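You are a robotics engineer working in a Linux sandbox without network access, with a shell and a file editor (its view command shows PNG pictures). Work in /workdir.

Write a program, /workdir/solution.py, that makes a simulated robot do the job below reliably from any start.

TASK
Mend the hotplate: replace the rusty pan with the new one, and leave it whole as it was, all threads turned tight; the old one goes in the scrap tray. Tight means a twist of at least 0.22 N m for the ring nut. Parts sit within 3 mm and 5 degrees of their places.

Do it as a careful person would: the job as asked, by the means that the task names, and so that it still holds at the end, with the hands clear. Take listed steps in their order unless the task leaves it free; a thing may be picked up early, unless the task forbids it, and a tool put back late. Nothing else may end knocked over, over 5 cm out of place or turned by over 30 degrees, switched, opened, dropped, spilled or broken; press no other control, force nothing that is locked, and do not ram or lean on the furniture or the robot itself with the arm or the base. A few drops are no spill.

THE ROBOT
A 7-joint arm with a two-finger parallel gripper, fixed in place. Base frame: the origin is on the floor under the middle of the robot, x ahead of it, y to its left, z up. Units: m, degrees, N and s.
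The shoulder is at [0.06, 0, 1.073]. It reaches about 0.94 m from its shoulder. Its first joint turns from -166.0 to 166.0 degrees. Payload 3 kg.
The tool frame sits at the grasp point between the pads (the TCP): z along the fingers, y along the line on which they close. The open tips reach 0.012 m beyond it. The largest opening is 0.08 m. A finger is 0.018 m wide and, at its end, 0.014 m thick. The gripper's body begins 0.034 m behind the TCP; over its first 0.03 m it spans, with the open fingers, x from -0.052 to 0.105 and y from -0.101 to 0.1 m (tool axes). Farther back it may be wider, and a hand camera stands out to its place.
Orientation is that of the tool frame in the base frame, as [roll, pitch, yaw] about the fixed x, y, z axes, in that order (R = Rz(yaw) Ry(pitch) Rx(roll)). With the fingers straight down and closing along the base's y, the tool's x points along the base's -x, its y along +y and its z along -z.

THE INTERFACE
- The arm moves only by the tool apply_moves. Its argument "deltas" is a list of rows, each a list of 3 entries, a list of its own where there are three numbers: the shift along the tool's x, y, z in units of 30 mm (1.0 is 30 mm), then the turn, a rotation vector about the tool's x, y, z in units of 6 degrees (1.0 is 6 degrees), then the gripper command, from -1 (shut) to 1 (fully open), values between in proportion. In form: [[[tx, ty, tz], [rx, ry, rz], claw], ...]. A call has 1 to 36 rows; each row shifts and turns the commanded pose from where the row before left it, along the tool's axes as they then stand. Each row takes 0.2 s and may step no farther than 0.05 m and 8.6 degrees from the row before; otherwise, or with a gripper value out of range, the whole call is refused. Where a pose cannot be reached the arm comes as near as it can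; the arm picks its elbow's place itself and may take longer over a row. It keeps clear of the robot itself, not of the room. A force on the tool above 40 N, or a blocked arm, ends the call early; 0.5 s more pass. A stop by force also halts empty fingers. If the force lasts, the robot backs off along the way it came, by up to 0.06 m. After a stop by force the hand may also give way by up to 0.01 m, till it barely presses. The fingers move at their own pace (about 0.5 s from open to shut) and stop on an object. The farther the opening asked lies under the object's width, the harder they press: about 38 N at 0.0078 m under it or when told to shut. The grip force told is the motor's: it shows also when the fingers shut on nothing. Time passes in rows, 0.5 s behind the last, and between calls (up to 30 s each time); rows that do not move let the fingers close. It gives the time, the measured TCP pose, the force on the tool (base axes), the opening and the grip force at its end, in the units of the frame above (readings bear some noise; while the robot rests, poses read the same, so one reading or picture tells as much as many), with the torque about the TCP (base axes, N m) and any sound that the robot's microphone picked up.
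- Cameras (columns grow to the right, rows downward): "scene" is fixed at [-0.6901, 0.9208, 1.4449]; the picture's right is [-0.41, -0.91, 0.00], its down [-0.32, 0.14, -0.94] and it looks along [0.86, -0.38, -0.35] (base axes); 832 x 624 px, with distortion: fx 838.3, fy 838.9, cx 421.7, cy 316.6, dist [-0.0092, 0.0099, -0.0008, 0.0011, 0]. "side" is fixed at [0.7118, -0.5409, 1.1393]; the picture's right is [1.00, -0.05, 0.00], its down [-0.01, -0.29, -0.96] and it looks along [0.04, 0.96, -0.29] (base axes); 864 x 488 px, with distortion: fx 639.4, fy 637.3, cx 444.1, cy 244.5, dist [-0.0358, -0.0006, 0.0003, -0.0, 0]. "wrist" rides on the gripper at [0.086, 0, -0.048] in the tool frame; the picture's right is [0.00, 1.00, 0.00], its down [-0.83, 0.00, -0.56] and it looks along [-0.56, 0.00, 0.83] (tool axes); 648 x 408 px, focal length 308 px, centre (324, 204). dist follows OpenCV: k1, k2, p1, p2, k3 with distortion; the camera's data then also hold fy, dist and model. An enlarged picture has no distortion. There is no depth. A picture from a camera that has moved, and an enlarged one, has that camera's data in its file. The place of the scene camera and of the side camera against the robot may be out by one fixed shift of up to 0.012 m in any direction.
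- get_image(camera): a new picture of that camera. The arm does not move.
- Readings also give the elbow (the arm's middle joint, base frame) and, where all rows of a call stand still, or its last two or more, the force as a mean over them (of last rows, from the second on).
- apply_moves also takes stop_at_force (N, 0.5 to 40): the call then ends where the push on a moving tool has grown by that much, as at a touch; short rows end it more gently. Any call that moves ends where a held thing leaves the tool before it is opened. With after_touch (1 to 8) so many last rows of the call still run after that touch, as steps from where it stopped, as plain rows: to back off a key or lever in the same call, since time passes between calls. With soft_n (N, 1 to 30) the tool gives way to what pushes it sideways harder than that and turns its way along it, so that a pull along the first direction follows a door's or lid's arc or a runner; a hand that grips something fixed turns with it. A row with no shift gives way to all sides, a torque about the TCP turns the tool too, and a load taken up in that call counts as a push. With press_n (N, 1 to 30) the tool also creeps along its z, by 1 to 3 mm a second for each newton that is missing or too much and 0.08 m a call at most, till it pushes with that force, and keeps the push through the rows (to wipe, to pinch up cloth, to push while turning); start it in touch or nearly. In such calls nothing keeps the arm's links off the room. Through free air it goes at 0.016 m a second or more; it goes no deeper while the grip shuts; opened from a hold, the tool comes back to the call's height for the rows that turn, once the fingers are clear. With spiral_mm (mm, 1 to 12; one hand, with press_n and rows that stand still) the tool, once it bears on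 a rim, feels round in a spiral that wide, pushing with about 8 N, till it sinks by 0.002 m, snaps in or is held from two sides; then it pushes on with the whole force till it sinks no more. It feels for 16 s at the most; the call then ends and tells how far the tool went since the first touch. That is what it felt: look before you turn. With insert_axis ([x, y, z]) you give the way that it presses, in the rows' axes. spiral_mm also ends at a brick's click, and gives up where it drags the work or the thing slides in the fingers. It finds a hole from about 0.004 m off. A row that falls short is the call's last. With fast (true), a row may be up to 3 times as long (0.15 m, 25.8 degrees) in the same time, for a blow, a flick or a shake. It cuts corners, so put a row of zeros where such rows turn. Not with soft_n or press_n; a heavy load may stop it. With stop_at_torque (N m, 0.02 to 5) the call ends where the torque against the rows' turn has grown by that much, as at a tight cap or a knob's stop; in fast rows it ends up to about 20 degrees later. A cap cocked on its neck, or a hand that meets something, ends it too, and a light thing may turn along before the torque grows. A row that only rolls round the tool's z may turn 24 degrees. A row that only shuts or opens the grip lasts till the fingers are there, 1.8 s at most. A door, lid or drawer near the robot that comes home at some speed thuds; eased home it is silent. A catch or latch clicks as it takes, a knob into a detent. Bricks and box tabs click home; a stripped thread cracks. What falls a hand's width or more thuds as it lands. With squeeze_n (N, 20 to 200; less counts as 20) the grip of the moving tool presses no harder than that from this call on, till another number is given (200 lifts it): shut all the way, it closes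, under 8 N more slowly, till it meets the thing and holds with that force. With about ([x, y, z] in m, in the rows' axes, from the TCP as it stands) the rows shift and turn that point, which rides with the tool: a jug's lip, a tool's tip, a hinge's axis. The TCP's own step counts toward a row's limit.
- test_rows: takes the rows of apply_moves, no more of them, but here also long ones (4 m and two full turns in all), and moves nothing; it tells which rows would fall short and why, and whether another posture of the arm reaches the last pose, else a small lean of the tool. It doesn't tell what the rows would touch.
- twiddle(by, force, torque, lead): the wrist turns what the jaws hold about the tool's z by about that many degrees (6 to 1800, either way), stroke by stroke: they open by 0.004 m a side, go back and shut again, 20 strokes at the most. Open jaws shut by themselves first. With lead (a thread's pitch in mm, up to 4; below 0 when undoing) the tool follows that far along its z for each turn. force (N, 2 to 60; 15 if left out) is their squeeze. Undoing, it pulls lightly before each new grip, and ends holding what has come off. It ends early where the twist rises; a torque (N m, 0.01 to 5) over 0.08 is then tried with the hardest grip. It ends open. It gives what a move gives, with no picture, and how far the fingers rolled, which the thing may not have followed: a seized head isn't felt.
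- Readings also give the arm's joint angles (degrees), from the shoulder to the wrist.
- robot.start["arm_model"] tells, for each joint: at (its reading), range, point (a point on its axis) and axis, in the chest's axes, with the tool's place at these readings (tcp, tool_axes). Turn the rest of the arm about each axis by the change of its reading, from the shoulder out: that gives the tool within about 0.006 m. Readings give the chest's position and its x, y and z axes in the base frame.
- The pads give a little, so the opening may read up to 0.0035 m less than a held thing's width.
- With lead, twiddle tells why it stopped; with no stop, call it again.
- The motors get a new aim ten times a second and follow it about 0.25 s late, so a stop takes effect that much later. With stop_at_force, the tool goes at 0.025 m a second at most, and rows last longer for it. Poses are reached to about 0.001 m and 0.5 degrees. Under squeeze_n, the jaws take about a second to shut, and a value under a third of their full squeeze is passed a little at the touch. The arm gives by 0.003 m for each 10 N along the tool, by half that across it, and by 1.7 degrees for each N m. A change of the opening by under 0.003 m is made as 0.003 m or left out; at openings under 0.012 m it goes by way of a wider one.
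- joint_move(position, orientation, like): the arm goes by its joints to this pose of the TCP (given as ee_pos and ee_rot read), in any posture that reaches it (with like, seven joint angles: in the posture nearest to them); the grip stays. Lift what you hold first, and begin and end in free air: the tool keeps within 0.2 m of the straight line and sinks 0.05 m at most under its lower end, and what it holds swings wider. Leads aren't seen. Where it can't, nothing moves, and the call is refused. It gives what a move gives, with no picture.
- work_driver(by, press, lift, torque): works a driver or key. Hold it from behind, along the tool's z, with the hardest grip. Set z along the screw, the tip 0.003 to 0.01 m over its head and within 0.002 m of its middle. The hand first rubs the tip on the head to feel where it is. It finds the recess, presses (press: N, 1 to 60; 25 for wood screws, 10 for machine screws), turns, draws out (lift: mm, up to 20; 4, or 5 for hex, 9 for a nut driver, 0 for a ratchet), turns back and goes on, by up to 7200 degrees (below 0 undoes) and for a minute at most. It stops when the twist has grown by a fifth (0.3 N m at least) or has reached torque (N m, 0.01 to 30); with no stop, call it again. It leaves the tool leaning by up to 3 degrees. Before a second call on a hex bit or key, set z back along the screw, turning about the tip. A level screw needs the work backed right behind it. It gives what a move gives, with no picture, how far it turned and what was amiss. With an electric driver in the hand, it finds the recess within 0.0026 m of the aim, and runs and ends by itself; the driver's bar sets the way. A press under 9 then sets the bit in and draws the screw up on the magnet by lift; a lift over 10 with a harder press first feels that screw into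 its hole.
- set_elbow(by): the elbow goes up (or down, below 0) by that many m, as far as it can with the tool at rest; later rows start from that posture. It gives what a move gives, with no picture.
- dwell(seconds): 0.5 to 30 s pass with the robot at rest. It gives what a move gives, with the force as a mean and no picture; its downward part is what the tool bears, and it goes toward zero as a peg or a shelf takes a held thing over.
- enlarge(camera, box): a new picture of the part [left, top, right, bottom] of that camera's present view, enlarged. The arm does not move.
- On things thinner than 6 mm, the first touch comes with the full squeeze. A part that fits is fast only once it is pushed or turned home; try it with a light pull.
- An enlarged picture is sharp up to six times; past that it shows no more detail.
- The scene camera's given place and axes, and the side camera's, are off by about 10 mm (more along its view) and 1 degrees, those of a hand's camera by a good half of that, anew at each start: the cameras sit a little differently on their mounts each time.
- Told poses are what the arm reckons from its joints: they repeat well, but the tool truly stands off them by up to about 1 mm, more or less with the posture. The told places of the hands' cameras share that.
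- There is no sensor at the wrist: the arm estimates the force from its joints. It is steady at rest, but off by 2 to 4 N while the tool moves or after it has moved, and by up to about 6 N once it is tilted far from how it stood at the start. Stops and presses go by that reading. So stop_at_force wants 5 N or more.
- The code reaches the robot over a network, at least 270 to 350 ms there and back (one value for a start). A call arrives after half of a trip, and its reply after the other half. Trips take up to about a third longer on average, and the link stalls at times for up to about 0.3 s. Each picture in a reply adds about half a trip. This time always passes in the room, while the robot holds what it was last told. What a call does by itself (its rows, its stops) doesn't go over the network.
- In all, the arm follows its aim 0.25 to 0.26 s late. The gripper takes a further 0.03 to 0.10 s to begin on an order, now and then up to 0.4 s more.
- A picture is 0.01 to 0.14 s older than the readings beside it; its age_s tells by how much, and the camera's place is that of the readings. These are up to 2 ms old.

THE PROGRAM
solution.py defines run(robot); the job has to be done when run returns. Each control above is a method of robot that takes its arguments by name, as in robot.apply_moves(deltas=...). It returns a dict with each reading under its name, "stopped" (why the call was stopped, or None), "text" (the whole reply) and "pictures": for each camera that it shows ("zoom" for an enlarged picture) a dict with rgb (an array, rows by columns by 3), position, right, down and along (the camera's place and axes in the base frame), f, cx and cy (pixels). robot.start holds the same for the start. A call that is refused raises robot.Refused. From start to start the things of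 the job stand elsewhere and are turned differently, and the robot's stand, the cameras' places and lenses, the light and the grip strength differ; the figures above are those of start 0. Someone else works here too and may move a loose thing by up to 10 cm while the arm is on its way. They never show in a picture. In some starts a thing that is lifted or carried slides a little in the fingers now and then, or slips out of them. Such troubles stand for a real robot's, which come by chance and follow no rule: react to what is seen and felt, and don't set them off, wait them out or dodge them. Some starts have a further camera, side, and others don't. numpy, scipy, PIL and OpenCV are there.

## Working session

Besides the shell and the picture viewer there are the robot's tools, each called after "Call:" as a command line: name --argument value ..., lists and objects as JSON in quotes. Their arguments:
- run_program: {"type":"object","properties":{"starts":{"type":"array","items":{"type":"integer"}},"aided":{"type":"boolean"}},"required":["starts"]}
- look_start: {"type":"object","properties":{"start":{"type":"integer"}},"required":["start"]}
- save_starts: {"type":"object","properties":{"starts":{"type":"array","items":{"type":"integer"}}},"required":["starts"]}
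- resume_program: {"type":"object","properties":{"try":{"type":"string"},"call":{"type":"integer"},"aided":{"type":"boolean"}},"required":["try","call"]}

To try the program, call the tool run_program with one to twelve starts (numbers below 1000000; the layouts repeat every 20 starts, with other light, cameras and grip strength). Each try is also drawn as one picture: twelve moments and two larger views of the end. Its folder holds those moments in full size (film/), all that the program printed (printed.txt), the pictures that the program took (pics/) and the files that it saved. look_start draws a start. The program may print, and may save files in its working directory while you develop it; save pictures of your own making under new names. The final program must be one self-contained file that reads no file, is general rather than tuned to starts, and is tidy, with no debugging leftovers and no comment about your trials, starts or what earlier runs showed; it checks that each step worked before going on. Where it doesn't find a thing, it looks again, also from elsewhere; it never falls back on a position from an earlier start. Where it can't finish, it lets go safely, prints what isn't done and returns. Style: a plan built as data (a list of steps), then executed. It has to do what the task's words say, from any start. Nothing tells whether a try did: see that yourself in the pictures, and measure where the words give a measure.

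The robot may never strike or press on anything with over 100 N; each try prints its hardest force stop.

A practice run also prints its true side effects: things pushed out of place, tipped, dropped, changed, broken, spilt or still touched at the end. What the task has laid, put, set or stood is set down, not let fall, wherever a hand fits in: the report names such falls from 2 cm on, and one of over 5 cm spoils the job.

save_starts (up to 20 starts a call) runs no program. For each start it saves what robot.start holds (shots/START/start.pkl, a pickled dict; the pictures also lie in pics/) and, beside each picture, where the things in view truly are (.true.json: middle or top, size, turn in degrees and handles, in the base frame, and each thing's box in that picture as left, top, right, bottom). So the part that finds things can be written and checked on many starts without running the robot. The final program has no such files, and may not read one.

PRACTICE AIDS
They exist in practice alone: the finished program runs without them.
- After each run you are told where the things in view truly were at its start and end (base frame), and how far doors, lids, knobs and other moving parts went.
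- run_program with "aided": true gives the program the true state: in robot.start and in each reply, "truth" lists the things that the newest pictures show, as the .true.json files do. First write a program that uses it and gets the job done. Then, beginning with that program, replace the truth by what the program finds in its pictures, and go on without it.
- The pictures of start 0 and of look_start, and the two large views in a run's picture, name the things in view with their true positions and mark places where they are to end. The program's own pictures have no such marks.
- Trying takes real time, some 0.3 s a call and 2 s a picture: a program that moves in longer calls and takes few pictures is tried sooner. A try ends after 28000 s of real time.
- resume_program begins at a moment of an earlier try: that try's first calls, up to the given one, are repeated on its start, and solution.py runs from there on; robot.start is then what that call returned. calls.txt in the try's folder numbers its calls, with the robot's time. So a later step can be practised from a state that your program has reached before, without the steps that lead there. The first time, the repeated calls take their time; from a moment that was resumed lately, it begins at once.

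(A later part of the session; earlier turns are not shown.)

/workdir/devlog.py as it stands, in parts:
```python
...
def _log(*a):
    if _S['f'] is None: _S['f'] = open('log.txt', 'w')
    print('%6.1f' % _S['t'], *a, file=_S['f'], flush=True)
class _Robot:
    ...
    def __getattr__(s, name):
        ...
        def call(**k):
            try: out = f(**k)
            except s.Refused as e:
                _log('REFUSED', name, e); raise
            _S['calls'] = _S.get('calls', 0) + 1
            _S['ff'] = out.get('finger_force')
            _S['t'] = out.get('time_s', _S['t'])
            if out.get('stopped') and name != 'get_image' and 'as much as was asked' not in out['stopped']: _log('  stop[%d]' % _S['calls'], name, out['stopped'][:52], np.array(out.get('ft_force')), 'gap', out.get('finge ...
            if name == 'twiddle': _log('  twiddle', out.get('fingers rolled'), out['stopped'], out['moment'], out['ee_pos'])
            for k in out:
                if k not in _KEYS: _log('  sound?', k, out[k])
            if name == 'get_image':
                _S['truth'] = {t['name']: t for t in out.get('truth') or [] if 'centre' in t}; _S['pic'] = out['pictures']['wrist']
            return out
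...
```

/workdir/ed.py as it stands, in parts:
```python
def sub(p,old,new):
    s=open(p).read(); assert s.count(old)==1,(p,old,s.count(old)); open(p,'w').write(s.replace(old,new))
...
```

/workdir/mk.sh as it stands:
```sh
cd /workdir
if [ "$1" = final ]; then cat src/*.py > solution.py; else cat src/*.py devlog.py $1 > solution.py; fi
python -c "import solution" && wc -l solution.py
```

```bash
cd /workdir; cat src/f_*; cat ed.py odd.py show.py mkres.py dev.py
```

```text
# ------------------------------------------------------------------------------------------ looking

NOMINAL_MOUNT = FLIP @ frame((0.086, 0, -0.0475), (0, 0, 90)) @ frame(turn=(-34.25, 0, 0))
MOUNT_SPREAD = (6, 6, 6, 1, 1, 1)
LIKELY, FOUND, SURE, SLANT_DOUBT, IN_SIGHT = 0.1, 0.55, 0.8, 0.12, 0.4
FAR, NEAR = 0.55, 0.2
CALIBRATION_VIEWS = [(0, (0, 0, 0)), (-80, (0, 0, 0)), (0, (0, -20, 0)), (80, (20, 0, 0)), (160, (0, 0, 0))]
SEARCH_VIEWS = [(0, FAR, 0), (0, 0.35, 100), (0, 0.35, -80), (0, 0.35, 170), (0.3, FAR, 0), (-0.3, FAR, 0)]


def attitudes(thing):
    """The ways in which a thing may be lying, coarsely."""
    yaws = range(0, thing.period, 10) if thing.period else [0]
    tilts = (0, 15, 30, 45, 60, 90, 150, 165, 180) if isinstance(thing, Part) else (0,)
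    return [frame(turn=tilt * heading(way)) @ upright(yaw=yaw)
            for tilt in tilts for way in range(0, 360, {0: 360, 180: 360, 15: 45, 165: 45}.get(tilt, 30)) for yaw in yaws]


def likelier(flat, slanted):
    """Of two scores with their poses; a free slant fits anything a little better, so its score counts for less."""
    return flat if flat[0] > slanted[0] - SLANT_DOUBT else (slanted[0] - SLANT_DOUBT, slanted[1])


class Lookout:
    """Takes the camera about and keeps the bench's poses up to date. A held part has no pose, but a hold in the hand."""

    def __init__(self, robot):
        self.robot = robot
        self.arm = Arm(robot)
        self.bench = Bench(self.arm)
        self.eye = Eye(NOMINAL_MOUNT, self.bench.things)
        self.held = self.hold = self.view = None
        self.lost = {}

    # ---- getting about

    def travel(self, goal):
        """Goes up, across and down to a pose in free air, no higher than the things on the way ask for."""
        arm, goal = self.arm, self.arm.drawn_in(goal)
        points = [HAND_POINTS, finger_points(arm.gap)] + ([transform(self.hold, self.held.shape.points[::5])] if self.held else [])
        stride = 0.02 if self.held else 0.03
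        if apart(place_of(goal), place_of(arm.hand)) > 5 * MM or norm(turn_of(inv(goal) @ arm.hand)) > 5:
            height = self.bench.passing_height(arm.path(arm.hand, goal, 10 * MM), np.concatenate(points))
            height = max(height, self.bench.body.top + 0.12 * bool(self.lost))
            for pose in (arm.hand, goal):
                if pose[2, 3] < height - 2 * MM:
                    arm.go(arm.drawn_in(raised(pose, height - pose[2, 3])), stride)
        arm.go(goal, stride)

    def vantage(self, target, distance, roll=0.0, lean=(0, 0, 0)):
        """The hand's pose that brings the target into the middle of the picture; with no roll, the camera is toward the robot."""
        hand = upright(target, bearing(target - self.arm.shoulder) + roll) @ frame(turn=lean)
        return self.arm.drawn_in(hand @ frame(-transform(self.eye.mount, distance * UP)), 10 * MM)

    def look(self, hand=None):
        """A view from where the hand is, or from a pose that is first raised clear of the things under it."""
        if hand is not None:
            points = [finger_points(self.arm.gap), HAND_POINTS] + ([transform(self.hold, self.held.shape.points)] if self.held else [])
            height = max(self.bench.passing_height([hand], np.concatenate(points)), self.bench.body.top + 0.12 * bool(self.lost))
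            self.travel(raised(hand, max(height - hand[2, 3], 0)))
        self.arm.rest()
        picture = self.robot.get_image(camera="wrist")["pictures"]["wrist"]
        self.view = View(picture, self.arm.hand, self.arm.gap, [(self.held, self.hold)] * bool(self.held))
        return self.view

    def overview(self, target, distance=FAR, turn=0.0):
        """A view of the target from the hotplate's front, or from that far round it."""
        roll = yaw_of(self.bench.body.pose) + 90 - bearing(target - self.arm.shoulder) + turn
        return self.look(self.vantage(target, distance, np.clip(wrapped(roll - ROLL_MIDDLE) + ROLL_MIDDLE, -95, 185)))

    # ---- the first look round

    def survey(self):
        """Finds the hotplate, learns from it how the camera sits on the hand, and charts the bench round it."""
        arm, bench = self.arm, self.bench
        arm.open_to(FULL_OPENING)
        ahead = arm.bearing(arm.hand)
        for turn in (0, 35, -35, 70, -70):
            place = arm.shoulder + 0.42 * heading(ahead + turn) + 0.18 * UP
            arm.go(upright(place, ahead + turn) @ frame(turn=(0, 10, 0)))
            self.find_fingers(self.look())
            if self.find_hotplate(self.view) and self.calibrate():
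                break
        else:
            raise Trouble("the hotplate is nowhere to be seen")
        self.chart_board()
        self.lost = dict.fromkeys((bench.tray, bench.new_pan), bench.body.middle)

    def find_fingers(self, view):
        """Sets the mount roughly, by where the fingers show."""
        poses = [view.hand @ frame(shift) for shift in nearby(20, 5, 20)]
        score, pose = self.eye.search([view], view.fingers, poses, nearby(2.4, 0.8, 2.4))[0]
        if score > FOUND:
            self.eye.mount = inv(pose) @ view.hand @ self.eye.mount
            self.eye.fit([view], {}, (4, 3, 2), MOUNT_SPREAD)

    def stack_up(self, grate_pose):
        """Takes the hotplate to be standing whole under its grate."""
        bench = self.bench
        bench.body.pose = grate_pose @ inv(upright(bench.grate.seat * UP, 45))
        for part in bench.parts:
            part.pose = None if part is bench.new_pan else bench.seat(part)

    def find_hotplate(self, view):
        """Looks all over a view, at any height, for the grate's ring with a rusty pan under it."""
        bench, eye, camera = self.bench, self.eye, self.eye.camera(view)
        for thing in bench.things:
            thing.pose = None
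        pixels = lattice(*(np.arange(18, size, 36) for size in view.size))
        rays = np.column_stack([(pixels - view.centre) / view.focal, np.ones(len(pixels))]) @ camera[:3, :3].T
        poses = [upright(place_of(camera) - ray * drop / ray[2]) for drop in 0.3 * 1.05 ** np.arange(16) for ray in rays if ray[2] < -0.5]
        rings = [pose for _, pose in eye.search([view], bench.grate, poses, nearby(36, 4))[:12]]
        grates = eye.search([view], bench.grate, [ring @ upright(yaw=yaw) for ring in rings for yaw in range(0, 90, 5)], nearby(4, 2))
        for score, pose in grates[:40]:
            if score > FOUND and eye.search([view], bench.old_pan, [pose], nearby(6, 2))[0][0] > 2 * LIKELY:
                self.stack_up(pose)
                return True
        return False

    def calibrate(self):
        """Goes round the hotplate, and fits it and the camera's mount to the views; tells if they agree."""
        bench, eye = self.bench, self.eye
        view = self.look(self.vantage(bench.cap.middle, NEAR + 0.06))
        poses = [raised(bench.grate.pose, rise) @ upright(yaw=yaw) for rise in around(0.03, 0.005) for yaw in around(4, 2)]
        self.stack_up(eye.search([view], bench.grate, poses, nearby(32, 2))[0][1])
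        eye.fit([view], {bench.grate: (3, 3, 3, 0, 0, 2)}, (5, 3, 2))
        self.stack_up(bench.grate.pose)
        views = [view] + [self.look(self.vantage(bench.cap.middle, NEAR, roll, lean)) for roll, lean in CALIBRATION_VIEWS]
        spread = (4, 4, 4, 0, 0, 2)
        eye.fit(views, {bench.grate: spread}, (10, 7, 5, 3), MOUNT_SPREAD)
        self.stack_up(bench.grate.pose)
        front = max(QUARTERS, key=lambda yaw: sum(self.knob_shows(view, yaw) for view in views))
        self.stack_up(bench.grate.pose @ upright(yaw=front))
        things = (bench.body, bench.grate, bench.cap, bench.old_pan)
        eye.fit(views, dict.fromkeys(things, spread), (5, 3, 2, 1.5, 1.5), MOUNT_SPREAD)
        return all(eye.score(views, thing) > FOUND for thing in (bench.grate, bench.old_pan))

    def knob_shows(self, view, yaw):
        """How dark it is where the knob would be, were the hotplate turned by yaw."""
        spots = transform(self.bench.body.pose @ upright(yaw=yaw), MM * np.array([55, -120, 35]) + nearby(6, 3, 6))
        spots = transform(inv(self.eye.camera(view)), spots)
        return np.mean(view.colour_map(DARK)[view.cells(spots)] * view.shows(spots) * ~Screen(self.eye.scene(view)).hides(spots))

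    def chart_board(self):
        """Finds the board that the hotplate stands on, and the table's edges round it."""
        bench, board = self.bench, self.bench.board
        views = [self.overview(transform(bench.body.pose, side * 0.2 * heading(0))) for side in (-1, 1)]
        pose = raised(bench.body.pose, -board.height)
        for scale in (1, 0.2):
            shifts = scale * lattice(around(0.15, 6 * MM), around(0.09, 6 * MM), [0]) @ pose[:3, :3].T
            poses = [pose @ upright(yaw=scale * yaw) for yaw in around(16, 1)]
            scores = np.array([np.mean([self.paler_within(view, pose, shifts) for view in views], axis=0) for pose in poses])
            turn, shift = np.unravel_index(np.argmax(scores), scores.shape)
            pose = frame(shifts[shift]) @ poses[turn]
        if scores.max() < 2 * LIKELY:
            raise Trouble("the board's edges do not show")
        board.pose = pose
        front, skew = self.table_edge(views, board.pose @ upright(yaw=-90), board.half[::-1])
        square = board.pose @ upright(yaw=skew)
        left, right = (self.table_edge(views, square @ upright(yaw=yaw), board.half)[0] for yaw in (180, 0))
        bench.table.half = np.array([left + right, front + board.half[1]]) / 2
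        bench.table.pose = square @ frame(((right - left) / 2, (board.half[1] - front) / 2, -bench.table.height))
        bench.backdrop.pose = board.pose @ frame((0, board.half[1] + bench.backdrop.half[1] + 25 * MM, 0))

    def paler_within(self, view, pose, shifts):
        """How clearly the wood is paler inside the board's outline than outside, were it at the pose moved by each shift."""
        board, camera = self.bench.board, self.eye.camera(view)
        rim = board.shape.points[board.shape.crease][::5]
        outward = np.cross(board.shape.tangents[board.shape.crease][::5], UP)
        inner, outer = (view.cells(transform(inv(camera) @ pose, rim + side * 5 * MM * outward) + (shifts @ camera[:3, :3])[:, None])
                        for side in (-1, 1))
        red, _, blue = np.log(view.image + 10).transpose(2, 0, 1)
        wood, pale = view.colour_map(WOOD), blue - red
        alike = wood[inner] * wood[outer] * (abs(red[inner] - red[outer]) < 0.35)
        return np.mean(alike * np.clip((pale[inner] - pale[outer]) / 0.2, -1, 1), axis=1)

    def table_edge(self, views, outward, half):
        """The distance and the skew of the table's edge along the x axis of outward: there the wood ends, or else the view."""
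        distances, skews, along = half[0] + np.arange(16, 330, 2) * MM, around(6, 0.5), np.linspace(-half[1], half[1], 40)
        lines = lattice(distances, skews, along)
        points = np.column_stack([lines[:, 0] - lines[:, 2] * np.tan(np.radians(lines[:, 1])), lines[:, 2], 0 * lines[:, 2]])
        step, shown = 0, 0
        for view in views:
            inner, outer = (transform(inv(self.eye.camera(view)) @ outward, points + side * 5 * MM * heading(0)) for side in (-1, 1))
            bright, wood = np.log(view.image[..., 1] + 10), view.colour_map(WOOD)[view.cells(inner)]
            step += view.shows(outer) * wood * np.clip((bright[view.cells(inner)] - bright[view.cells(outer)]) / 0.4, 0, 1)
            shown += view.shows(outer)
        step, shown = (values.reshape(len(distances), len(skews), -1).mean(axis=2) for values in (step, shown))
        step = step / np.maximum(shown, 0.3)
        ends = (step.max(axis=1) > 0.4) | (shown.max(axis=1) < 0.3)
        first = np.argmax(ends) if ends.any() else len(distances) - 1
        number, skew = np.unravel_index(np.argmax(step[first:first + 20]), (20, len(skews)))
        return distances[first + number], skews[skew]

    # ---- keeping track

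    def lose(self, thing, near):
        """Notes that the thing is to be looked for, starting near this point."""
        self.lost[thing] = near
        if isinstance(thing, Part):
            thing.pose = None

    @contextlib.contextmanager
    def with_riders(self, thing):
        """Whatever lies on the thing keeps its place on it while the thing's pose is put right."""
        riders = {part: inv(thing.pose) @ part.pose for part in self.bench.riders(thing)}
        try:
            yield
        finally:
            for part, offset in riders.items():
                part.pose = thing.pose @ offset

    def lying_flat(self, views, thing, pose, sideways, turn):
        """The best score and pose for the thing lying flat on what is under it, within so many mm and degrees of this pose."""
        yaws = yaw_of(pose) + around(turn * bool(thing.period), 2)
        levels = self.bench.levels(thing, place_of(pose), sideways * MM)
        poses = [upright((*pose[:2, 3], level), yaw) for level in levels or [pose[2, 3]] for yaw in yaws]
        found = self.eye.search(views, thing, poses, nearby(sideways, 1.5))
        return self.eye.best_fit(views, thing, [pose for _, pose in found[:3]], (2, 2, 0.4, 0, 0, 2))

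    def follow(self, view, thing):
        """Fits a thing that may have moved a little to the view; it is lost if it does not show there."""
        for carrier in (self.bench.body, self.bench.tray):
            if thing in self.bench.riders(carrier) and self.eye.shown(view, carrier) > IN_SIGHT:
                self.follow(view, carrier)
        score, pose = self.lying_flat([view], thing, thing.pose, 12, 6)
        if score < SURE and thing is not self.bench.body:
            score, pose = likelier((score, pose), self.eye.pinpoint([view], thing, [thing.pose], nearby(12, 1.5, 3)))
        if score < FOUND:
            self.lose(thing, thing.middle)
            raise Trouble(f"the {thing.name} is not where it should be")
        with self.with_riders(thing):
            thing.pose = pose

    def glance(self):
        """Finds what is lost, and looks over the bench for anything else that is not where it was; large things first, which may hide others."""
        bench, eye = self.bench, self.eye
        for _ in bench.things:
            for thing in list(self.lost):
                with self.with_riders(thing):
                    self.find(thing)
            view = self.overview(bench.body.middle)
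            missing = [thing for thing in bench.things[1:] if thing.pose is not None and eye.shown(view, thing) > 0.6
                       and eye.search([view], thing, [thing.pose], nearby(6, 2))[0][0] < 0.8 * FOUND]
            if not missing:
                return
            thing = max(missing, key=lambda thing: thing.half[0])
            self.lose(thing, thing.middle)

    def resting(self, thing, turns, points, slack):
        """Poses of the thing in each of these turns, with its middle over each of these points."""
        drops = [(turn, (thing.lowest(turn) - thing.lowest(np.eye(4))) * UP + transform(turn, thing.height / 2 * UP) * (1, 1, 0)) for turn in turns]
        return [frame((*point[:2], level) - drop) @ turn
                for point in points for level in self.bench.levels(thing, point, slack) for turn, drop in drops]

    def find(self, thing):
        """Searches the whole table for a lost thing from one side after another, and looks closely at what may be it."""
        bench, near, last = self.bench, self.lost[thing], thing.pose
        cells = transform(bench.table.pose, lattice(around(bench.table.half[0], 60 * MM), around(bench.table.half[1] + 0.06, 60 * MM), [0]))
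        level = [turn for turn in attitudes(thing) if tilt_of(turn) < 1]
        for aside, distance, turn in SEARCH_VIEWS:
            view = self.overview(np.array([*near[:2], bench.board.top]) + aside * bench.board.pose[:3, 0], distance, turn)
            found = self.eye.search([view], thing, self.resting(thing, level, cells, 30 * MM), nearby(30, 5 * distance))
            tried = []
            for score, pose in found:
                if score > LIKELY and len(tried) < 2 and all(apart(place_of(pose), other) > 50 * MM for other in tried):
                    tried.append(place_of(pose))
                    if self.examine(thing, pose):
                        del self.lost[thing]
                        return
                    thing.pose = last
        raise Trouble(f"the {thing.name} is nowhere to be seen")

    def examine(self, thing, pose):
        """Looks at a thing that may be near this pose from the two sides that show it best; tells if it is there."""
        thing.pose = pose
        middle, preview = thing.middle, copy.copy(self.view)
        hands, shown = [self.vantage(middle, 0.24 + thing.half[0], roll) for roll in range(-90, 181, 45)], []
        for preview.hand in hands:
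            shown.append(self.eye.shown(preview, thing) - 0.001 * abs(self.arm.roll(preview.hand)))
        pair = max(itertools.combinations(range(len(hands)), 2), key=lambda two: shown[two[0]] + shown[two[1]] - (two[1] - two[0] < 2))
        views = [self.look(hands[number]) for number in pair]
        score, pose = self.lying_flat(views, thing, pose, 24, (thing.period or 0) / 2)
        poses = self.resting(thing, attitudes(thing), [middle], 30 * MM)
        if score < SURE and poses:
            score, pose = likelier((score, pose), self.eye.pinpoint(views, thing, poses, nearby(24, 3, 6)))
        thing.pose = pose
        return score > FOUND

    def sight_held(self):
        """Measures how the held part sits in the fingers, and tells if it is to be seen there."""
        part, view = self.held, self.look()
        is_pan = part in self.bench.pans
        poses = [view.hand @ turned(self.hold, turn, place_of(WALL_PINCH)) for turn in lattice(around(4 * is_pan, 4), around(24, 4), [0])]
        shifts = lattice(around(12 * MM, MM), around(MM, MM), around(12 * MM, MM)) @ view.hand[:3, :3].T
        poses = [view.hand @ self.hold, *self.eye.narrow([view], part, poses, shifts, (3, 1.5) * is_pan, 0.7)]
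        score, pose = self.eye.best_fit([view], part, poses, (2, 2, 2, 3, 2, 3) if is_pan else (2, 0.5, 2, 1, 2, 1), view.hand)
        if score > FOUND:
            self.hold = view.carried[part] = inv(view.hand) @ pose
        return score > FOUND
def sub(p,old,new):
    s=open(p).read(); assert s.count(old)==1,(p,old,s.count(old)); open(p,'w').write(s.replace(old,new))
def between(p,a,b,new):
    s=open(p).read(); i=s.index(a); j=s.index(b,i) if b else len(s); open(p,'w').write(s[:i]+new+s[j:])
A,S,T,V,D,B,L,G=['/workdir/src/'+n+'.py' for n in 'a_geometry b_shapes b_things c_vision d_arm e_bench f_look g_job'.split()]
import sys,re,glob
import numpy as np, os; LIM=int(os.environ.get("LIM",14))
for run in sorted(sum((glob.glob('/workdir/runs/%s*'%a) for a in sys.argv[1:]),[])):
    print("==",run.split("/")[-1]); k=0
    for l in open(run+'/log.txt'):
        l=l.rstrip(); odd=bool(re.search('TROUBLE|DROPPED|examine|LOSE|slanted|False|REFUSED|left the tool|END|sound',l))
        if 'stop[' in l and 'twiddle' not in l: odd=True
        m=re.search(r'score ([\d.]+)',l)
        if m and float(m[1])<0.72: odd=True
        m=re.search(r'ERR \[(.*?)\]',l)
        if m and 'survey' not in l:
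            e=np.array(m[1].split(),float)
            if 'hotplate' in l: e[2]+=15
            if abs(e[:2]).max()>3 or abs(e[2])>2: odd=True
        if 'glance' in l:
            bad=[x for x in re.findall(r'(\w+) ([\d.]+)/([\d.]+)',l) if float(x[1])<0.62 and float(x[2])>0.55]
            if bad: print(l[:22],bad)
            continue
        m=re.search(r'droop ([\d.]+)',l)
        if m and float(m[1])>25: odd=True
        m=re.search(r'let go, off \[(.*?)\]',l)
        if m and abs(np.array(m[1].split(),float)).max()>3: odd=True
        if odd and (k:=k+1)<=LIM: print(re.sub(' +',' ',l)[:170])
from dev import *
loadsrc(globals())
# usage: show.py size run:n:thing ... ; refits and draws
np.set_printoptions(precision=1,suppress=True,linewidth=200)
size=int(sys.argv[1]); ims=[];ims2=[]
for a in sys.argv[2:]:
    r,n,name=a.split(':'); run=glob.glob('runs/'+r.replace('_','_start'))[0]
    J,d,N=state(globals(),run,int(n)); t=getattr(J.bench,name); J.look=lambda hand=None:J.view
    if J.held: J.sight_held()
    if t is J.held: t.pose=J.view.hand@J.hold
    else:
        try: J.follow(J.view,t)
        except Trouble: t.pose=d['poses'][t.name]
    tr=d['truth'].get(t.name); print(a,'%.2f'%J.eye.score([J.view],t),'tilt %.1f'%tilt_of(t.pose),tr and (t.middle-tr['centre'])/MM)
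    sc=max(1,round(220/size))
    ims.append(crop(globals(),J,t,size,sc,bare=True)); ims2.append(crop(globals(),J,t,size,sc))
montage(ims+ims2,len(ims),'/tmp/a.png')
# usage: mkres.py run n [extra.py]  -> builds solution.py that starts from the state at picture n
import sys,pickle,base64,subprocess,glob
run=glob.glob('/workdir/runs/'+sys.argv[1].replace('_','_start'))[0]; d=pickle.load(open('%s/v%03d.pkl'%(run,int(sys.argv[2])),'rb')); d.pop('truth')
open('/tmp/resume.py','w').write('''
import base64
_D=_pickle.loads(base64.b64decode(%r))
_init=Job.__init__
def _init2(J,robot):
    _init(J,robot); b=J.bench; d=_D
    for t in [*b.things,b.table,b.backdrop]: t.pose=d['poses'][t.name]
    b.table.half=d['table']; J.eye.mount=d['mount']; names={t.name:t for t in b.things}
    J.held=names.get(d['held']); J.hold=d['hold']; J.lost={names[k]:v for k,v in d['lost'].items()}; J.tightened=d['tight']
    J.arm.rest(); J.arm.aim=J.arm.hand; J.arm.claw=-1.0 if J.held else 2*J.arm.gap/FULL_OPENING-1; _S['calls']=d['call']+1
Job.__init__=_init2
'''%base64.b64encode(pickle.dumps(d))+(open(sys.argv[3]).read() if sys.argv[3:] else ''))
subprocess.run(['sh','/workdir/mk.sh','/tmp/resume.py']); print('resume',run.split('/')[-1],'call',d['call'])
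import pickle,glob,sys,time
import numpy as np, cv2
from scipy.spatial.transform import Rotation
def source(names):
    return ''.join(open('/workdir/src/'+n).read() for n in names)
def loadsrc(g,upto='z'):
    import os
    for n in sorted(os.listdir('/workdir/src')):
        if n.endswith('.py') and n[0]<=upto: exec(compile(open('/workdir/src/'+n).read(),n,'exec'),g)
def rdir(i): return '/workdir/runs/%s_start%d'%('010' if i<10 else '011',i)
def load(f): return pickle.load(open(f,'rb'))
FLIP=np.diag([-1.,1,-1,1])
def handof(d):
    T=np.eye(4); T[:3,:3]=Rotation.from_euler('xyz',d['ee_rot'],degrees=True).as_matrix(); T[:3,3]=d['ee_pos']; return T@FLIP
def camof(d):
    T=np.eye(4); T[:3,:3]=np.array([d['right'],d['down'],d['along']]).T; T[:3,3]=d['position']
    u,_,v=np.linalg.svd(T[:3,:3]); T[:3,:3]=u@v; return T
NOM=np.eye(4); NOM[:3,:3]=Rotation.from_euler('xyz',[-34.25,0,90],degrees=True).as_matrix(); NOM[:3,3]=[0.086,0,-0.0475]; NOM=FLIP@NOM
def truth(i):
    T={}
    for f in glob.glob(rdir(i)+'/*.pkl'):
        for t in load(f)['truth'] or []:
            if 'centre' in t: T[t['name']]=t
    return T
def draw(g,eye,view,which=None,scale=2,reach=2):
    im=cv2.resize(np.uint8(view.image[:,:,::-1].clip(0,255)),None,fx=scale,fy=scale,interpolation=cv2.INTER_CUBIC)
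    sc=eye.scene(view)
    for t in which or sc:
        if t not in sc: continue
        for loc,px,n,s in eye.matches(view,t,reach):
            p0=view.project(g['transform'](sc[t],loc)); o=np.linalg.norm(px-p0,axis=1)
            for p,oo,ss in zip(p0,o,s):
                col=(0,255,0) if oo<0.4*reach and ss>0.15 else (0,255,255) if oo<0.7*reach and ss>0.15 else (0,0,255)
                cv2.circle(im,tuple(np.int32(((p+0.5)*scale-0.5)*16)),18,col,-1,cv2.LINE_AA,4)
    return im
def montage(ims,cols,out,w=None):
    h0,w0=ims[0].shape[:2]
    ims=[cv2.resize(i,(w or w0,int(h0*(w or w0)/w0)),interpolation=cv2.INTER_AREA) for i in ims]
    while len(ims)%cols: ims.append(np.zeros_like(ims[0]))
    cv2.imwrite(out,np.vstack([np.hstack(ims[i:i+cols]) for i in range(0,len(ims),cols)]))
class FakeRobot:
    def __init__(s,i): s.start=load('/workdir/shots/%d/start.pkl'%i)
def true_pose(g,t):
    return g['upright']((t['centre'][0],t['centre'][1],t['foot_top_z'][0]),t['yaw'])
def state(g,run,n,start=None,before=True):
    """A Job set up as it was when picture n of the run was taken."""
    d=load('%s/v%03d.pkl'%(run,n)); d['rgb']=cv2.imread('%s/v%03d.png'%(run,n))[:,:,::-1]
    J=g['Job'](FakeRobot(int(run.split('start')[1])%20)); b=J.bench
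    for t in [*b.things,b.table,b.backdrop]: t.pose=d['poses'][t.name]
    b.table.half=d['table']; J.eye.mount=d['mount']; names={t.name:t for t in b.things}
    J.held=names.get(d['held']); J.hold=d['hold']; J.lost={names[k]:v for k,v in d['lost'].items()}
    J.view=g['View'](d,d['hand'],d['gap'],[(J.held,J.hold)]*bool(J.held)); J.arm.hand=J.arm.aim=d['hand']; J.arm.gap=d['gap']
    return J,d,names
def crop(g,J,thing,size=70,scale=4,which=None,view=None,bare=False):
    v=view or J.view; im=draw(g,J.eye,v,which or [thing],scale) if not bare else cv2.resize(np.uint8(v.image[:,:,::-1].clip(0,255)),None,fx=scale,fy=scale,interpolation=cv2.INTER_CUBIC)
    c=v.project(g['transform'](J.eye.scene(v)[thing],thing.height/2*g['UP']))*scale
    return cv2.getRectSubPix(im,(2*size*scale,2*size*scale),tuple(map(float,c)))
```

```bash
cd /workdir; python - <<'E'
from ed import *
sub('/workdir/devlog.py',"""            for k in out:
                if k not in _KEYS: _log('  sound?', k, out[k])
""","""            if out.get('heard'): _log('  heard', out['heard'])
""")
s=open('devlog.py').read()
import re
s=re.sub(r"_KEYS = set\(.*\n","",s); open('devlog.py','w').write(s)
E
sed -i 's/|END|sound/|END|heard/' odd.py; ./mk.sh final
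```

```text
1377 solution.py
```

Call:
run_program --starts '[26,32,24]'

```text
start 26: the program ran to its end; ended at 855 s after 381 calls; force stops 0; side effects: none; picture: runs/027_start26/film.png
truly, at the start (base frame, m): hotplate middle [0.591, 0.336, 0.793], turned -42.0 degrees; new pan middle [0.828, 0.26, 0.756], turned -82.0 degrees; flame crown middle [0.592, 0.337, 0.839], turned -42.0 degrees; burner cap middle [0.592, 0.337, 0.85], turned -42.0 degrees; pot grate middle [0.592, 0.337, 0.844], turned -42.0 degrees; ring nut middle [0.592, 0.337, 0.821], turned -42.0 degrees; rusty pan middle [0.592, 0.337, 0.819], turned -42.0 degrees; scrap tray top [0.462, 0.503, 0.751], turned -46.0 degrees
truly, at the end (base frame, m): hotplate middle [0.589, 0.336, 0.793], turned -42.0 degrees; new pan middle [0.59, 0.337, 0.819], turned -22.0 degrees; flame crown middle [0.59, 0.338, 0.839], turned -43.0 degrees; burner cap middle [0.589, 0.338, 0.85], turned -43.0 degrees; pot grate middle [0.59, 0.337, 0.844], turned -43.0 degrees; ring nut middle [0.59, 0.337, 0.821], turned -21.0 degrees; rusty pan middle [0.461, 0.503, 0.76], turned 10.0 degrees; scrap tray top [0.461, 0.503, 0.751], turned -46.0 degrees
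The hotplate is mended.

start 32: the program ran to its end; ended at 887 s after 378 calls; force stops 0; side effects: none; picture: runs/027_start32/film.png
truly, at the start (base frame, m): hotplate middle [0.722, 0.45, 0.793], turned -38.0 degrees; new pan middle [0.838, 0.27, 0.756], turned 122.0 degrees; flame crown middle [0.723, 0.451, 0.839], turned -38.0 degrees; burner cap middle [0.723, 0.451, 0.85], turned -38.0 degrees; pot grate middle [0.723, 0.451, 0.844], turned -38.0 degrees; ring nut middle [0.723, 0.451, 0.821], turned -38.0 degrees; rusty pan middle [0.723, 0.451, 0.819], turned -38.0 degrees; scrap tray top [0.543, 0.573, 0.751], turned -43.0 degrees; scrap tray middle [0.543, 0.573, 0.759], turned -43.0 degrees; maple pastry board middle [0.71, 0.43, 0.741], turned -43.0 degrees
truly, at the end (base frame, m): hotplate middle [0.716, 0.447, 0.793], turned -38.0 degrees; new pan middle [0.717, 0.447, 0.819], turned 54.0 degrees; flame crown middle [0.716, 0.448, 0.839], turned -38.0 degrees; burner cap middle [0.717, 0.448, 0.85], turned -38.0 degrees; pot grate middle [0.717, 0.448, 0.844], turned -38.0 degrees; ring nut middle [0.716, 0.448, 0.821], turned -17.0 degrees; rusty pan middle [0.544, 0.573, 0.76], turned -15.0 degrees; scrap tray top [0.543, 0.573, 0.751], turned -43.0 degrees
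The hotplate is mended.

start 24: the program ran to its end; ended at 905 s after 396 calls; force stops 0; side effects: none; picture: runs/027_start24/film.png
truly, at the start (base frame, m): hotplate middle [0.631, 0.349, 0.793], turned -43.0 degrees; new pan middle [0.814, 0.232, 0.756], turned -39.0 degrees; flame crown middle [0.632, 0.349, 0.839], turned -43.0 degrees; burner cap middle [0.632, 0.349, 0.85], turned -43.0 degrees; pot grate middle [0.632, 0.349, 0.844], turned -43.0 degrees; ring nut middle [0.632, 0.349, 0.821], turned -43.0 degrees; rusty pan middle [0.632, 0.349, 0.819], turned -43.0 degrees; scrap tray top [0.439, 0.454, 0.751], turned -44.0 degrees
truly, at the end (base frame, m): hotplate middle [0.631, 0.348, 0.793], turned -43.0 degrees; new pan middle [0.632, 0.349, 0.819], turned 23.0 degrees; flame crown middle [0.632, 0.349, 0.839], turned -43.0 degrees; burner cap middle [0.631, 0.349, 0.85], turned -40.0 degrees; pot grate middle [0.632, 0.35, 0.844], turned -43.0 degrees; ring nut middle [0.632, 0.349, 0.821], turned -17.0 degrees; rusty pan middle [0.439, 0.456, 0.76], turned -73.0 degrees; scrap tray top [0.44, 0.454, 0.751], turned -44.0 degrees
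Trouble: the arm was stopped on its way.
The hotplate is mended.
```

```bash
cd /workdir; ls runs | tail -8; cp solution.py /workdir/old/solution_027.py; cat runs/027_start24/printed.txt; ls runs/027_start24
```

```text
025_start8
026_start2
026_start3
026_start5
026_start7
027_start24
027_start26
027_start32
Trouble: the arm was stopped on its way.
The hotplate is mended.
calls.txt
film
film.png
pics
printed.txt
solution.py
```

View /workdir/runs/027_start24/film.png

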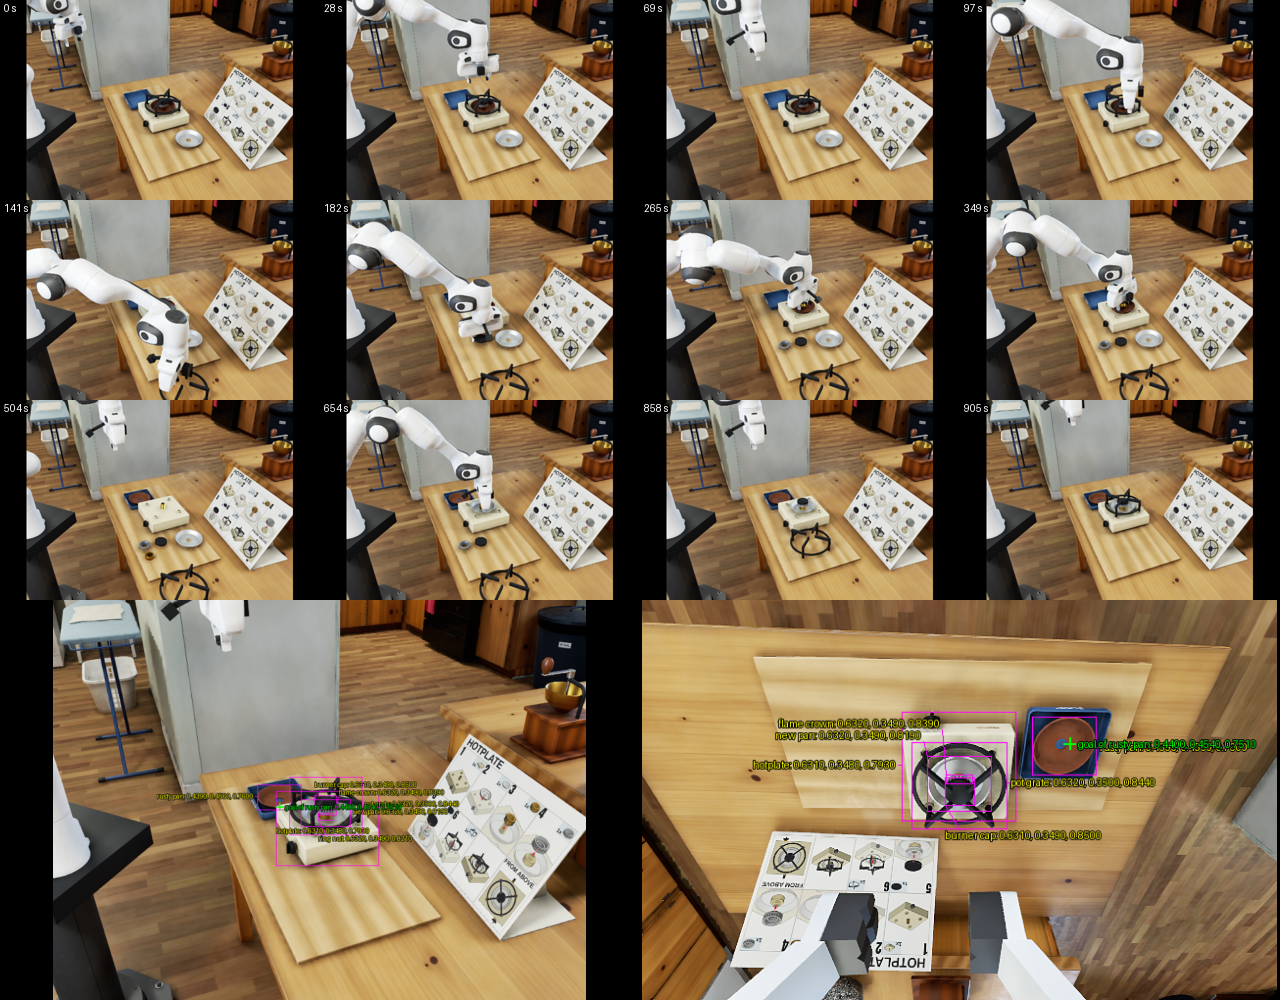

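```bash
cd /workdir; for s in 3 5 7; do echo == $s; grep -v 'sound?' runs/026_start$s/log.txt | grep -E 'DROPPED|TROUBLE|examine|LOSE|stop\[' | grep -v twiddle | sed 's/  */ /g' | cut -c1-150 | head -34; done
```

```text
== 3
 84.6 v12 examine scrap tray True flat 0.97 at [372.7 542. 758. ] tilt 0.0 ERR [-1.3 -0. -1. ] cpu 2
 105.5 v15 examine new pan True flat 0.94 at [674.2 257.6 755.6] tilt 0.0 ERR [-0.8 0.6 -0.4] cpu 0
 131.4 DROPPED at [583.3 247.4 933. ]
 135.1 TROUBLE in line_up dropped on purpose
 136.4 v17 LOSE pot grate
 154.6 v20 examine pot grate True flat 0.36 at [548.8 317.1 844.8] tilt 19.0 ERR [-0.2 1.1 -0.2] cpu 20
 245.8 DROPPED at [718.2 154.8 880.4]
 250.0 TROUBLE in line_up dropped on purpose
 251.3 v26 LOSE burner cap
 269.6 v29 examine burner cap True flat 0.79 at [688.2 188.4 757.6] tilt 21.6 ERR [ 0.2 1.4 -2.4] cpu 5
 347.2 DROPPED at [280.3 577.7 870.5]
 351.4 TROUBLE in line_up dropped on purpose
 352.7 v35 LOSE flame crown
 370.6 v38 examine flame crown True flat 0.93 at [327. 524. 760.2] tilt 0.0 ERR [-1. 1. -0.8] cpu 0
 600.3 DROPPED at [578.9 187.4 866.6]
 603.8 TROUBLE in line_up dropped on purpose
 605.2 v44 LOSE ring nut
 625.8 v47 examine ring nut True flat 0.92 at [573.7 198.2 754.6] tilt 0.0 ERR [-0.3 1.2 -0.4] cpu 0
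 715.6 DROPPED at [547. 311.4 896.8]
 719.2 TROUBLE in line_up dropped on purpose
 720.6 v55 LOSE new pan
 739.9 v58 examine new pan True flat 0.73 at [566.1 324.6 824.5] tilt 6.1 ERR [-0.9 0.6 0.5] cpu 3
 766.4 DROPPED at [541.8 313.7 895.4]
 770.0 TROUBLE in line_up dropped on purpose
 771.4 v60 LOSE new pan
 790.4 v63 examine new pan True flat 0.44 at [539.2 329.2 836. ] tilt 19.4 ERR [-0.8 0.2 1. ] cpu 3
1050.4 DROPPED at [502.6 362.5 889.8]
1054.1 TROUBLE in line_up dropped on purpose
1055.4 v80 LOSE flame crown
1073.6 v83 examine flame crown True flat 0.64 at [649.8 145.2 750.2] tilt 1.3 ERR [ 171.8 -244.8 -88.8] cpu 2
1131.0 v88 LOSE flame crown
1147.7 v91 examine flame crown False flat 0.50 at [637.2 224.1 755.7] tilt 0.0 ERR [ 159.2 -165.9 -83.3] cpu 3
1162.9 v93 examine flame crown False flat 0.31 at [487.3 250.9 757.1] tilt 29.3 ERR [ 9.3 -139.1 -81.9] cpu 3
1189.2 v96 examine flame crown False flat 0.36 at [552.9 376.2 823. ] tilt 61.2 ERR [ 74.9 -13.8 -16. ] cpu 5
== 5
 82.3 v12 examine scrap tray True flat 0.98 at [527.8 527.6 759.4] tilt 0.0 ERR [-0.2 0.6 0.4] cpu 2
 103.5 v15 examine new pan True flat 0.95 at [770.1 177.5 756.7] tilt 0.0 ERR [0.1 0.5 0.7] cpu 1
 170.4 DROPPED at [526.5 468.3 889.2]
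 173.9 TROUBLE in line_up dropped on purpose
 175.2 v21 LOSE burner cap
 193.6 v24 examine burner cap True flat 0.96 at [591.9 412.6 818.4] tilt 0.0 ERR [-0.1 0.6 0.4] cpu 1
 216.5 DROPPED at [545.2 456.5 860.7]
 220.0 TROUBLE in line_up dropped on purpose
 221.3 v26 LOSE burner cap
 240.0 v29 examine burner cap True flat 0.95 at [572.1 539.9 759.4] tilt 0.0 ERR [ 0.1 -0.1 0.4] cpu 0
 274.5 stop[143] apply_moves stopped in row 1: the held thing left the tool; the [-0.8 -1.3 2.6] gap 0.0
 274.5 TROUBLE in put the burner cap slipped out
 275.8 v32 LOSE burner cap
 295.1 v35 examine burner cap True flat 0.98 at [335.1 630.1 743.3] tilt 0.0 ERR [0.1 0.1 0.3] cpu 0
 318.2 stop[165] apply_moves stopped in row 2: the held thing left the tool; the [-0.1 0.8 0.1] gap 0.0
 322.3 v37 LOSE flame crown
 322.3 TROUBLE in take the flame crown did not come up with the fingers
 341.6 v40 examine flame crown True flat 0.96 at [656.9 342.7 839.4] tilt 0.0 ERR [-0.1 0.7 0.4] cpu 1
 630.7 DROPPED at [476.5 522. 892.5]
 634.1 TROUBLE in line_up dropped on purpose
 635.4 v52 LOSE rusty pan
 654.1 v55 examine rusty pan True flat 0.55 at [546.5 489. 772.7] tilt 14.1 ERR [-0.5 0. 0.7] cpu 3
 687.7 stop[328] apply_moves stopped in row 1: the held thing left the tool; the [1.1 0.7 0.8] gap 0.0
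 687.7 TROUBLE in line_up the arm was stopped on its way
 689.0 v57 LOSE rusty pan
 710.4 v60 examine rusty pan True flat 0.46 at [529.7 455.3 781.6] tilt 0.1 ERR [-0.3 0.3 0.6] cpu 5
 743.1 DROPPED at [469.4 524.4 864.5]
 746.6 TROUBLE in line_up dropped on purpose
 747.9 v62 LOSE rusty pan
 766.4 v65 examine rusty pan True flat 0.90 at [529.7 520.7 760.7] tilt 0.0 ERR [-0.3 0.7 0.7] cpu 0
 791.4 DROPPED at [714.6 195.6 884.7]
 794.9 TROUBLE in line_up dropped on purpose
 796.2 v67 LOSE new pan
 813.7 v70 examine new pan True flat 0.92 at [759.5 200.7 756.6] tilt 0.0 ERR [-0.5 0.7 0.6] cpu 0
== 7
 83.5 v12 examine scrap tray True flat 0.98 at [447.2 450.8 758.7] tilt 0.0 ERR [ 0.2 -0.2 -0.3] cpu 2
 101.9 v15 examine new pan True flat 0.89 at [740.4 156.7 755.9] tilt 0.0 ERR [ 0.4 -0.3 -0.1] cpu 1
 126.6 DROPPED at [440.3 422.3 933.5]
 130.0 TROUBLE in line_up dropped on purpose
 131.3 v17 LOSE pot grate
 150.8 v20 examine pot grate True flat 0.57 at [516.8 365. 820.6] tilt 29.5 ERR [ 0.8 -0. 0.6] cpu 21
 196.5 DROPPED at [316.1 552.7 868.6]
 200.0 TROUBLE in line_up dropped on purpose
 201.3 v22 LOSE pot grate
 221.1 v25 examine pot grate True flat 0.79 at [368.6 540.1 778.2] tilt 6.5 ERR [0.6 0.1 0.2] cpu 20
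 272.2 stop[117] apply_moves stopped in row 1: the force on the tool passed its l [-0.5 0.1 -3. ] gap 0.0079
 304.4 DROPPED at [705.4 51.6 879. ]
 307.9 TROUBLE in line_up dropped on purpose
 309.2 v31 LOSE burner cap
 325.7 v34 examine burner cap True flat 0.79 at [698.1 92.9 759.1] tilt 19.7 ERR [ 0.1 -0.1 -0.9] cpu 4
 396.9 DROPPED at [771.9 133.6 870.3]
 400.4 TROUBLE in line_up dropped on purpose
 401.6 v41 LOSE flame crown
 418.4 v44 examine flame crown True flat 0.87 at [725.4 174.5 760.4] tilt 0.0 ERR [ 0.4 -0.5 0.4] cpu 0
 440.9 v46 LOSE flame crown
 440.9 TROUBLE in close_in the fingers met something on their way to the flame crown
 464.0 v49 examine flame crown True flat 0.88 at [723. 174.3 760.3] tilt 0.0 ERR [-0. -0.7 0.3] cpu 0
 700.8 DROPPED at [391.6 356.3 868.2]
 704.2 TROUBLE in line_up dropped on purpose
 705.5 v56 LOSE ring nut
 725.5 v59 examine ring nut True flat 0.52 at [411.8 333.5 765.9] tilt 91.0 ERR [ 0.8 -0.5 -0.1] cpu 4
 759.4 DROPPED at [386.5 451.5 890.6]
 762.8 TROUBLE in line_up dropped on purpose
 764.1 v61 LOSE rusty pan
 782.6 v64 examine rusty pan True flat 0.91 at [445. 444.4 760.2] tilt 0.0 ERR [-0. -0.6 0.2] cpu 0
 803.2 v66 LOSE new pan
 803.2 TROUBLE in close_in the fingers met something on their way to the new pan
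 821.7 v69 examine new pan True flat 0.88 at [738.8 157.4 756. ] tilt 0.0 ERR [-0.2 -0.6 -0. ] cpu 1
 827.2 v70 LOSE flame crown
```

```bash
cd /workdir; for r in runs/02[2-6]*; do [ -f $r/log.txt ] && grep -v 'sound?' $r/log.txt | grep -A7 'left the tool' | grep -E 'left the tool|TROUBLE|examine' | sed 's/  */ /g' | cut -c1-130 | sed "s|^|$(basename $r)|"; done | head -70; sed -n 1,3p runs/027_start24/calls.txt; grep -n -i 'left\|stop' runs/027_start24/calls.txt | head -5 | cut -c1-200
```

```text
023_start1 175.3 stop[88] apply_moves stopped in row 1: the held thing left the tool; the [-0.1 -1.4 -0.3] gap 0.0
023_start1 175.3 TROUBLE in put the burner cap slipped out
023_start1 200.0 v26 examine burner cap True flat 0.98 at [689.5 229.4 754.5] tilt 0.0 ERR [ 0.5 0.4 -0.5] cpu 0
023_start12 551.6 stop[259] apply_moves stopped in row 2: the held thing left the tool; the [-1.5 0.2 0.6] gap 0.0
023_start12 555.9 TROUBLE in take the ring nut did not come up with the fingers
023_start12 581.5 v46 examine ring nut True flat 0.95 at [442.7 506.6 754.9] tilt 0.0 ERR [-0.3 -0.4 -0.1] cpu 0
023_start6 171.8 stop[83] apply_moves stopped in row 2: the held thing left the tool; the [-0.7 -1.7 -2.1] gap 0.0
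023_start6 176.2 TROUBLE in take the burner cap did not come up with the fingers
023_start6 199.2 v25 examine burner cap True flat 0.95 at [591.4 336.3 850.4] tilt 0.0 ERR [-0.6 -0.7 0.4] cpu 0
026_start5 274.5 stop[143] apply_moves stopped in row 1: the held thing left the tool; the [-0.8 -1.3 2.6] gap 0.0
026_start5 274.5 TROUBLE in put the burner cap slipped out
026_start5 295.1 v35 examine burner cap True flat 0.98 at [335.1 630.1 743.3] tilt 0.0 ERR [0.1 0.1 0.3] cpu 0
026_start5 318.2 stop[165] apply_moves stopped in row 2: the held thing left the tool; the [-0.1 0.8 0.1] gap 0.0
026_start5 322.3 TROUBLE in take the flame crown did not come up with the fingers
026_start5 341.6 v40 examine flame crown True flat 0.96 at [656.9 342.7 839.4] tilt 0.0 ERR [-0.1 0.7 0.4] cpu 1
026_start5 687.7 stop[328] apply_moves stopped in row 1: the held thing left the tool; the [1.1 0.7 0.8] gap 0.0
026_start5 687.7 TROUBLE in line_up the arm was stopped on its way
026_start5 710.4 v60 examine rusty pan True flat 0.46 at [529.7 455.3 781.6] tilt 0.1 ERR [-0.3 0.3 0.6] cpu 5
1 1.2 s dwell
2 2.2 s apply_moves
3 6.9 s apply_moves
```

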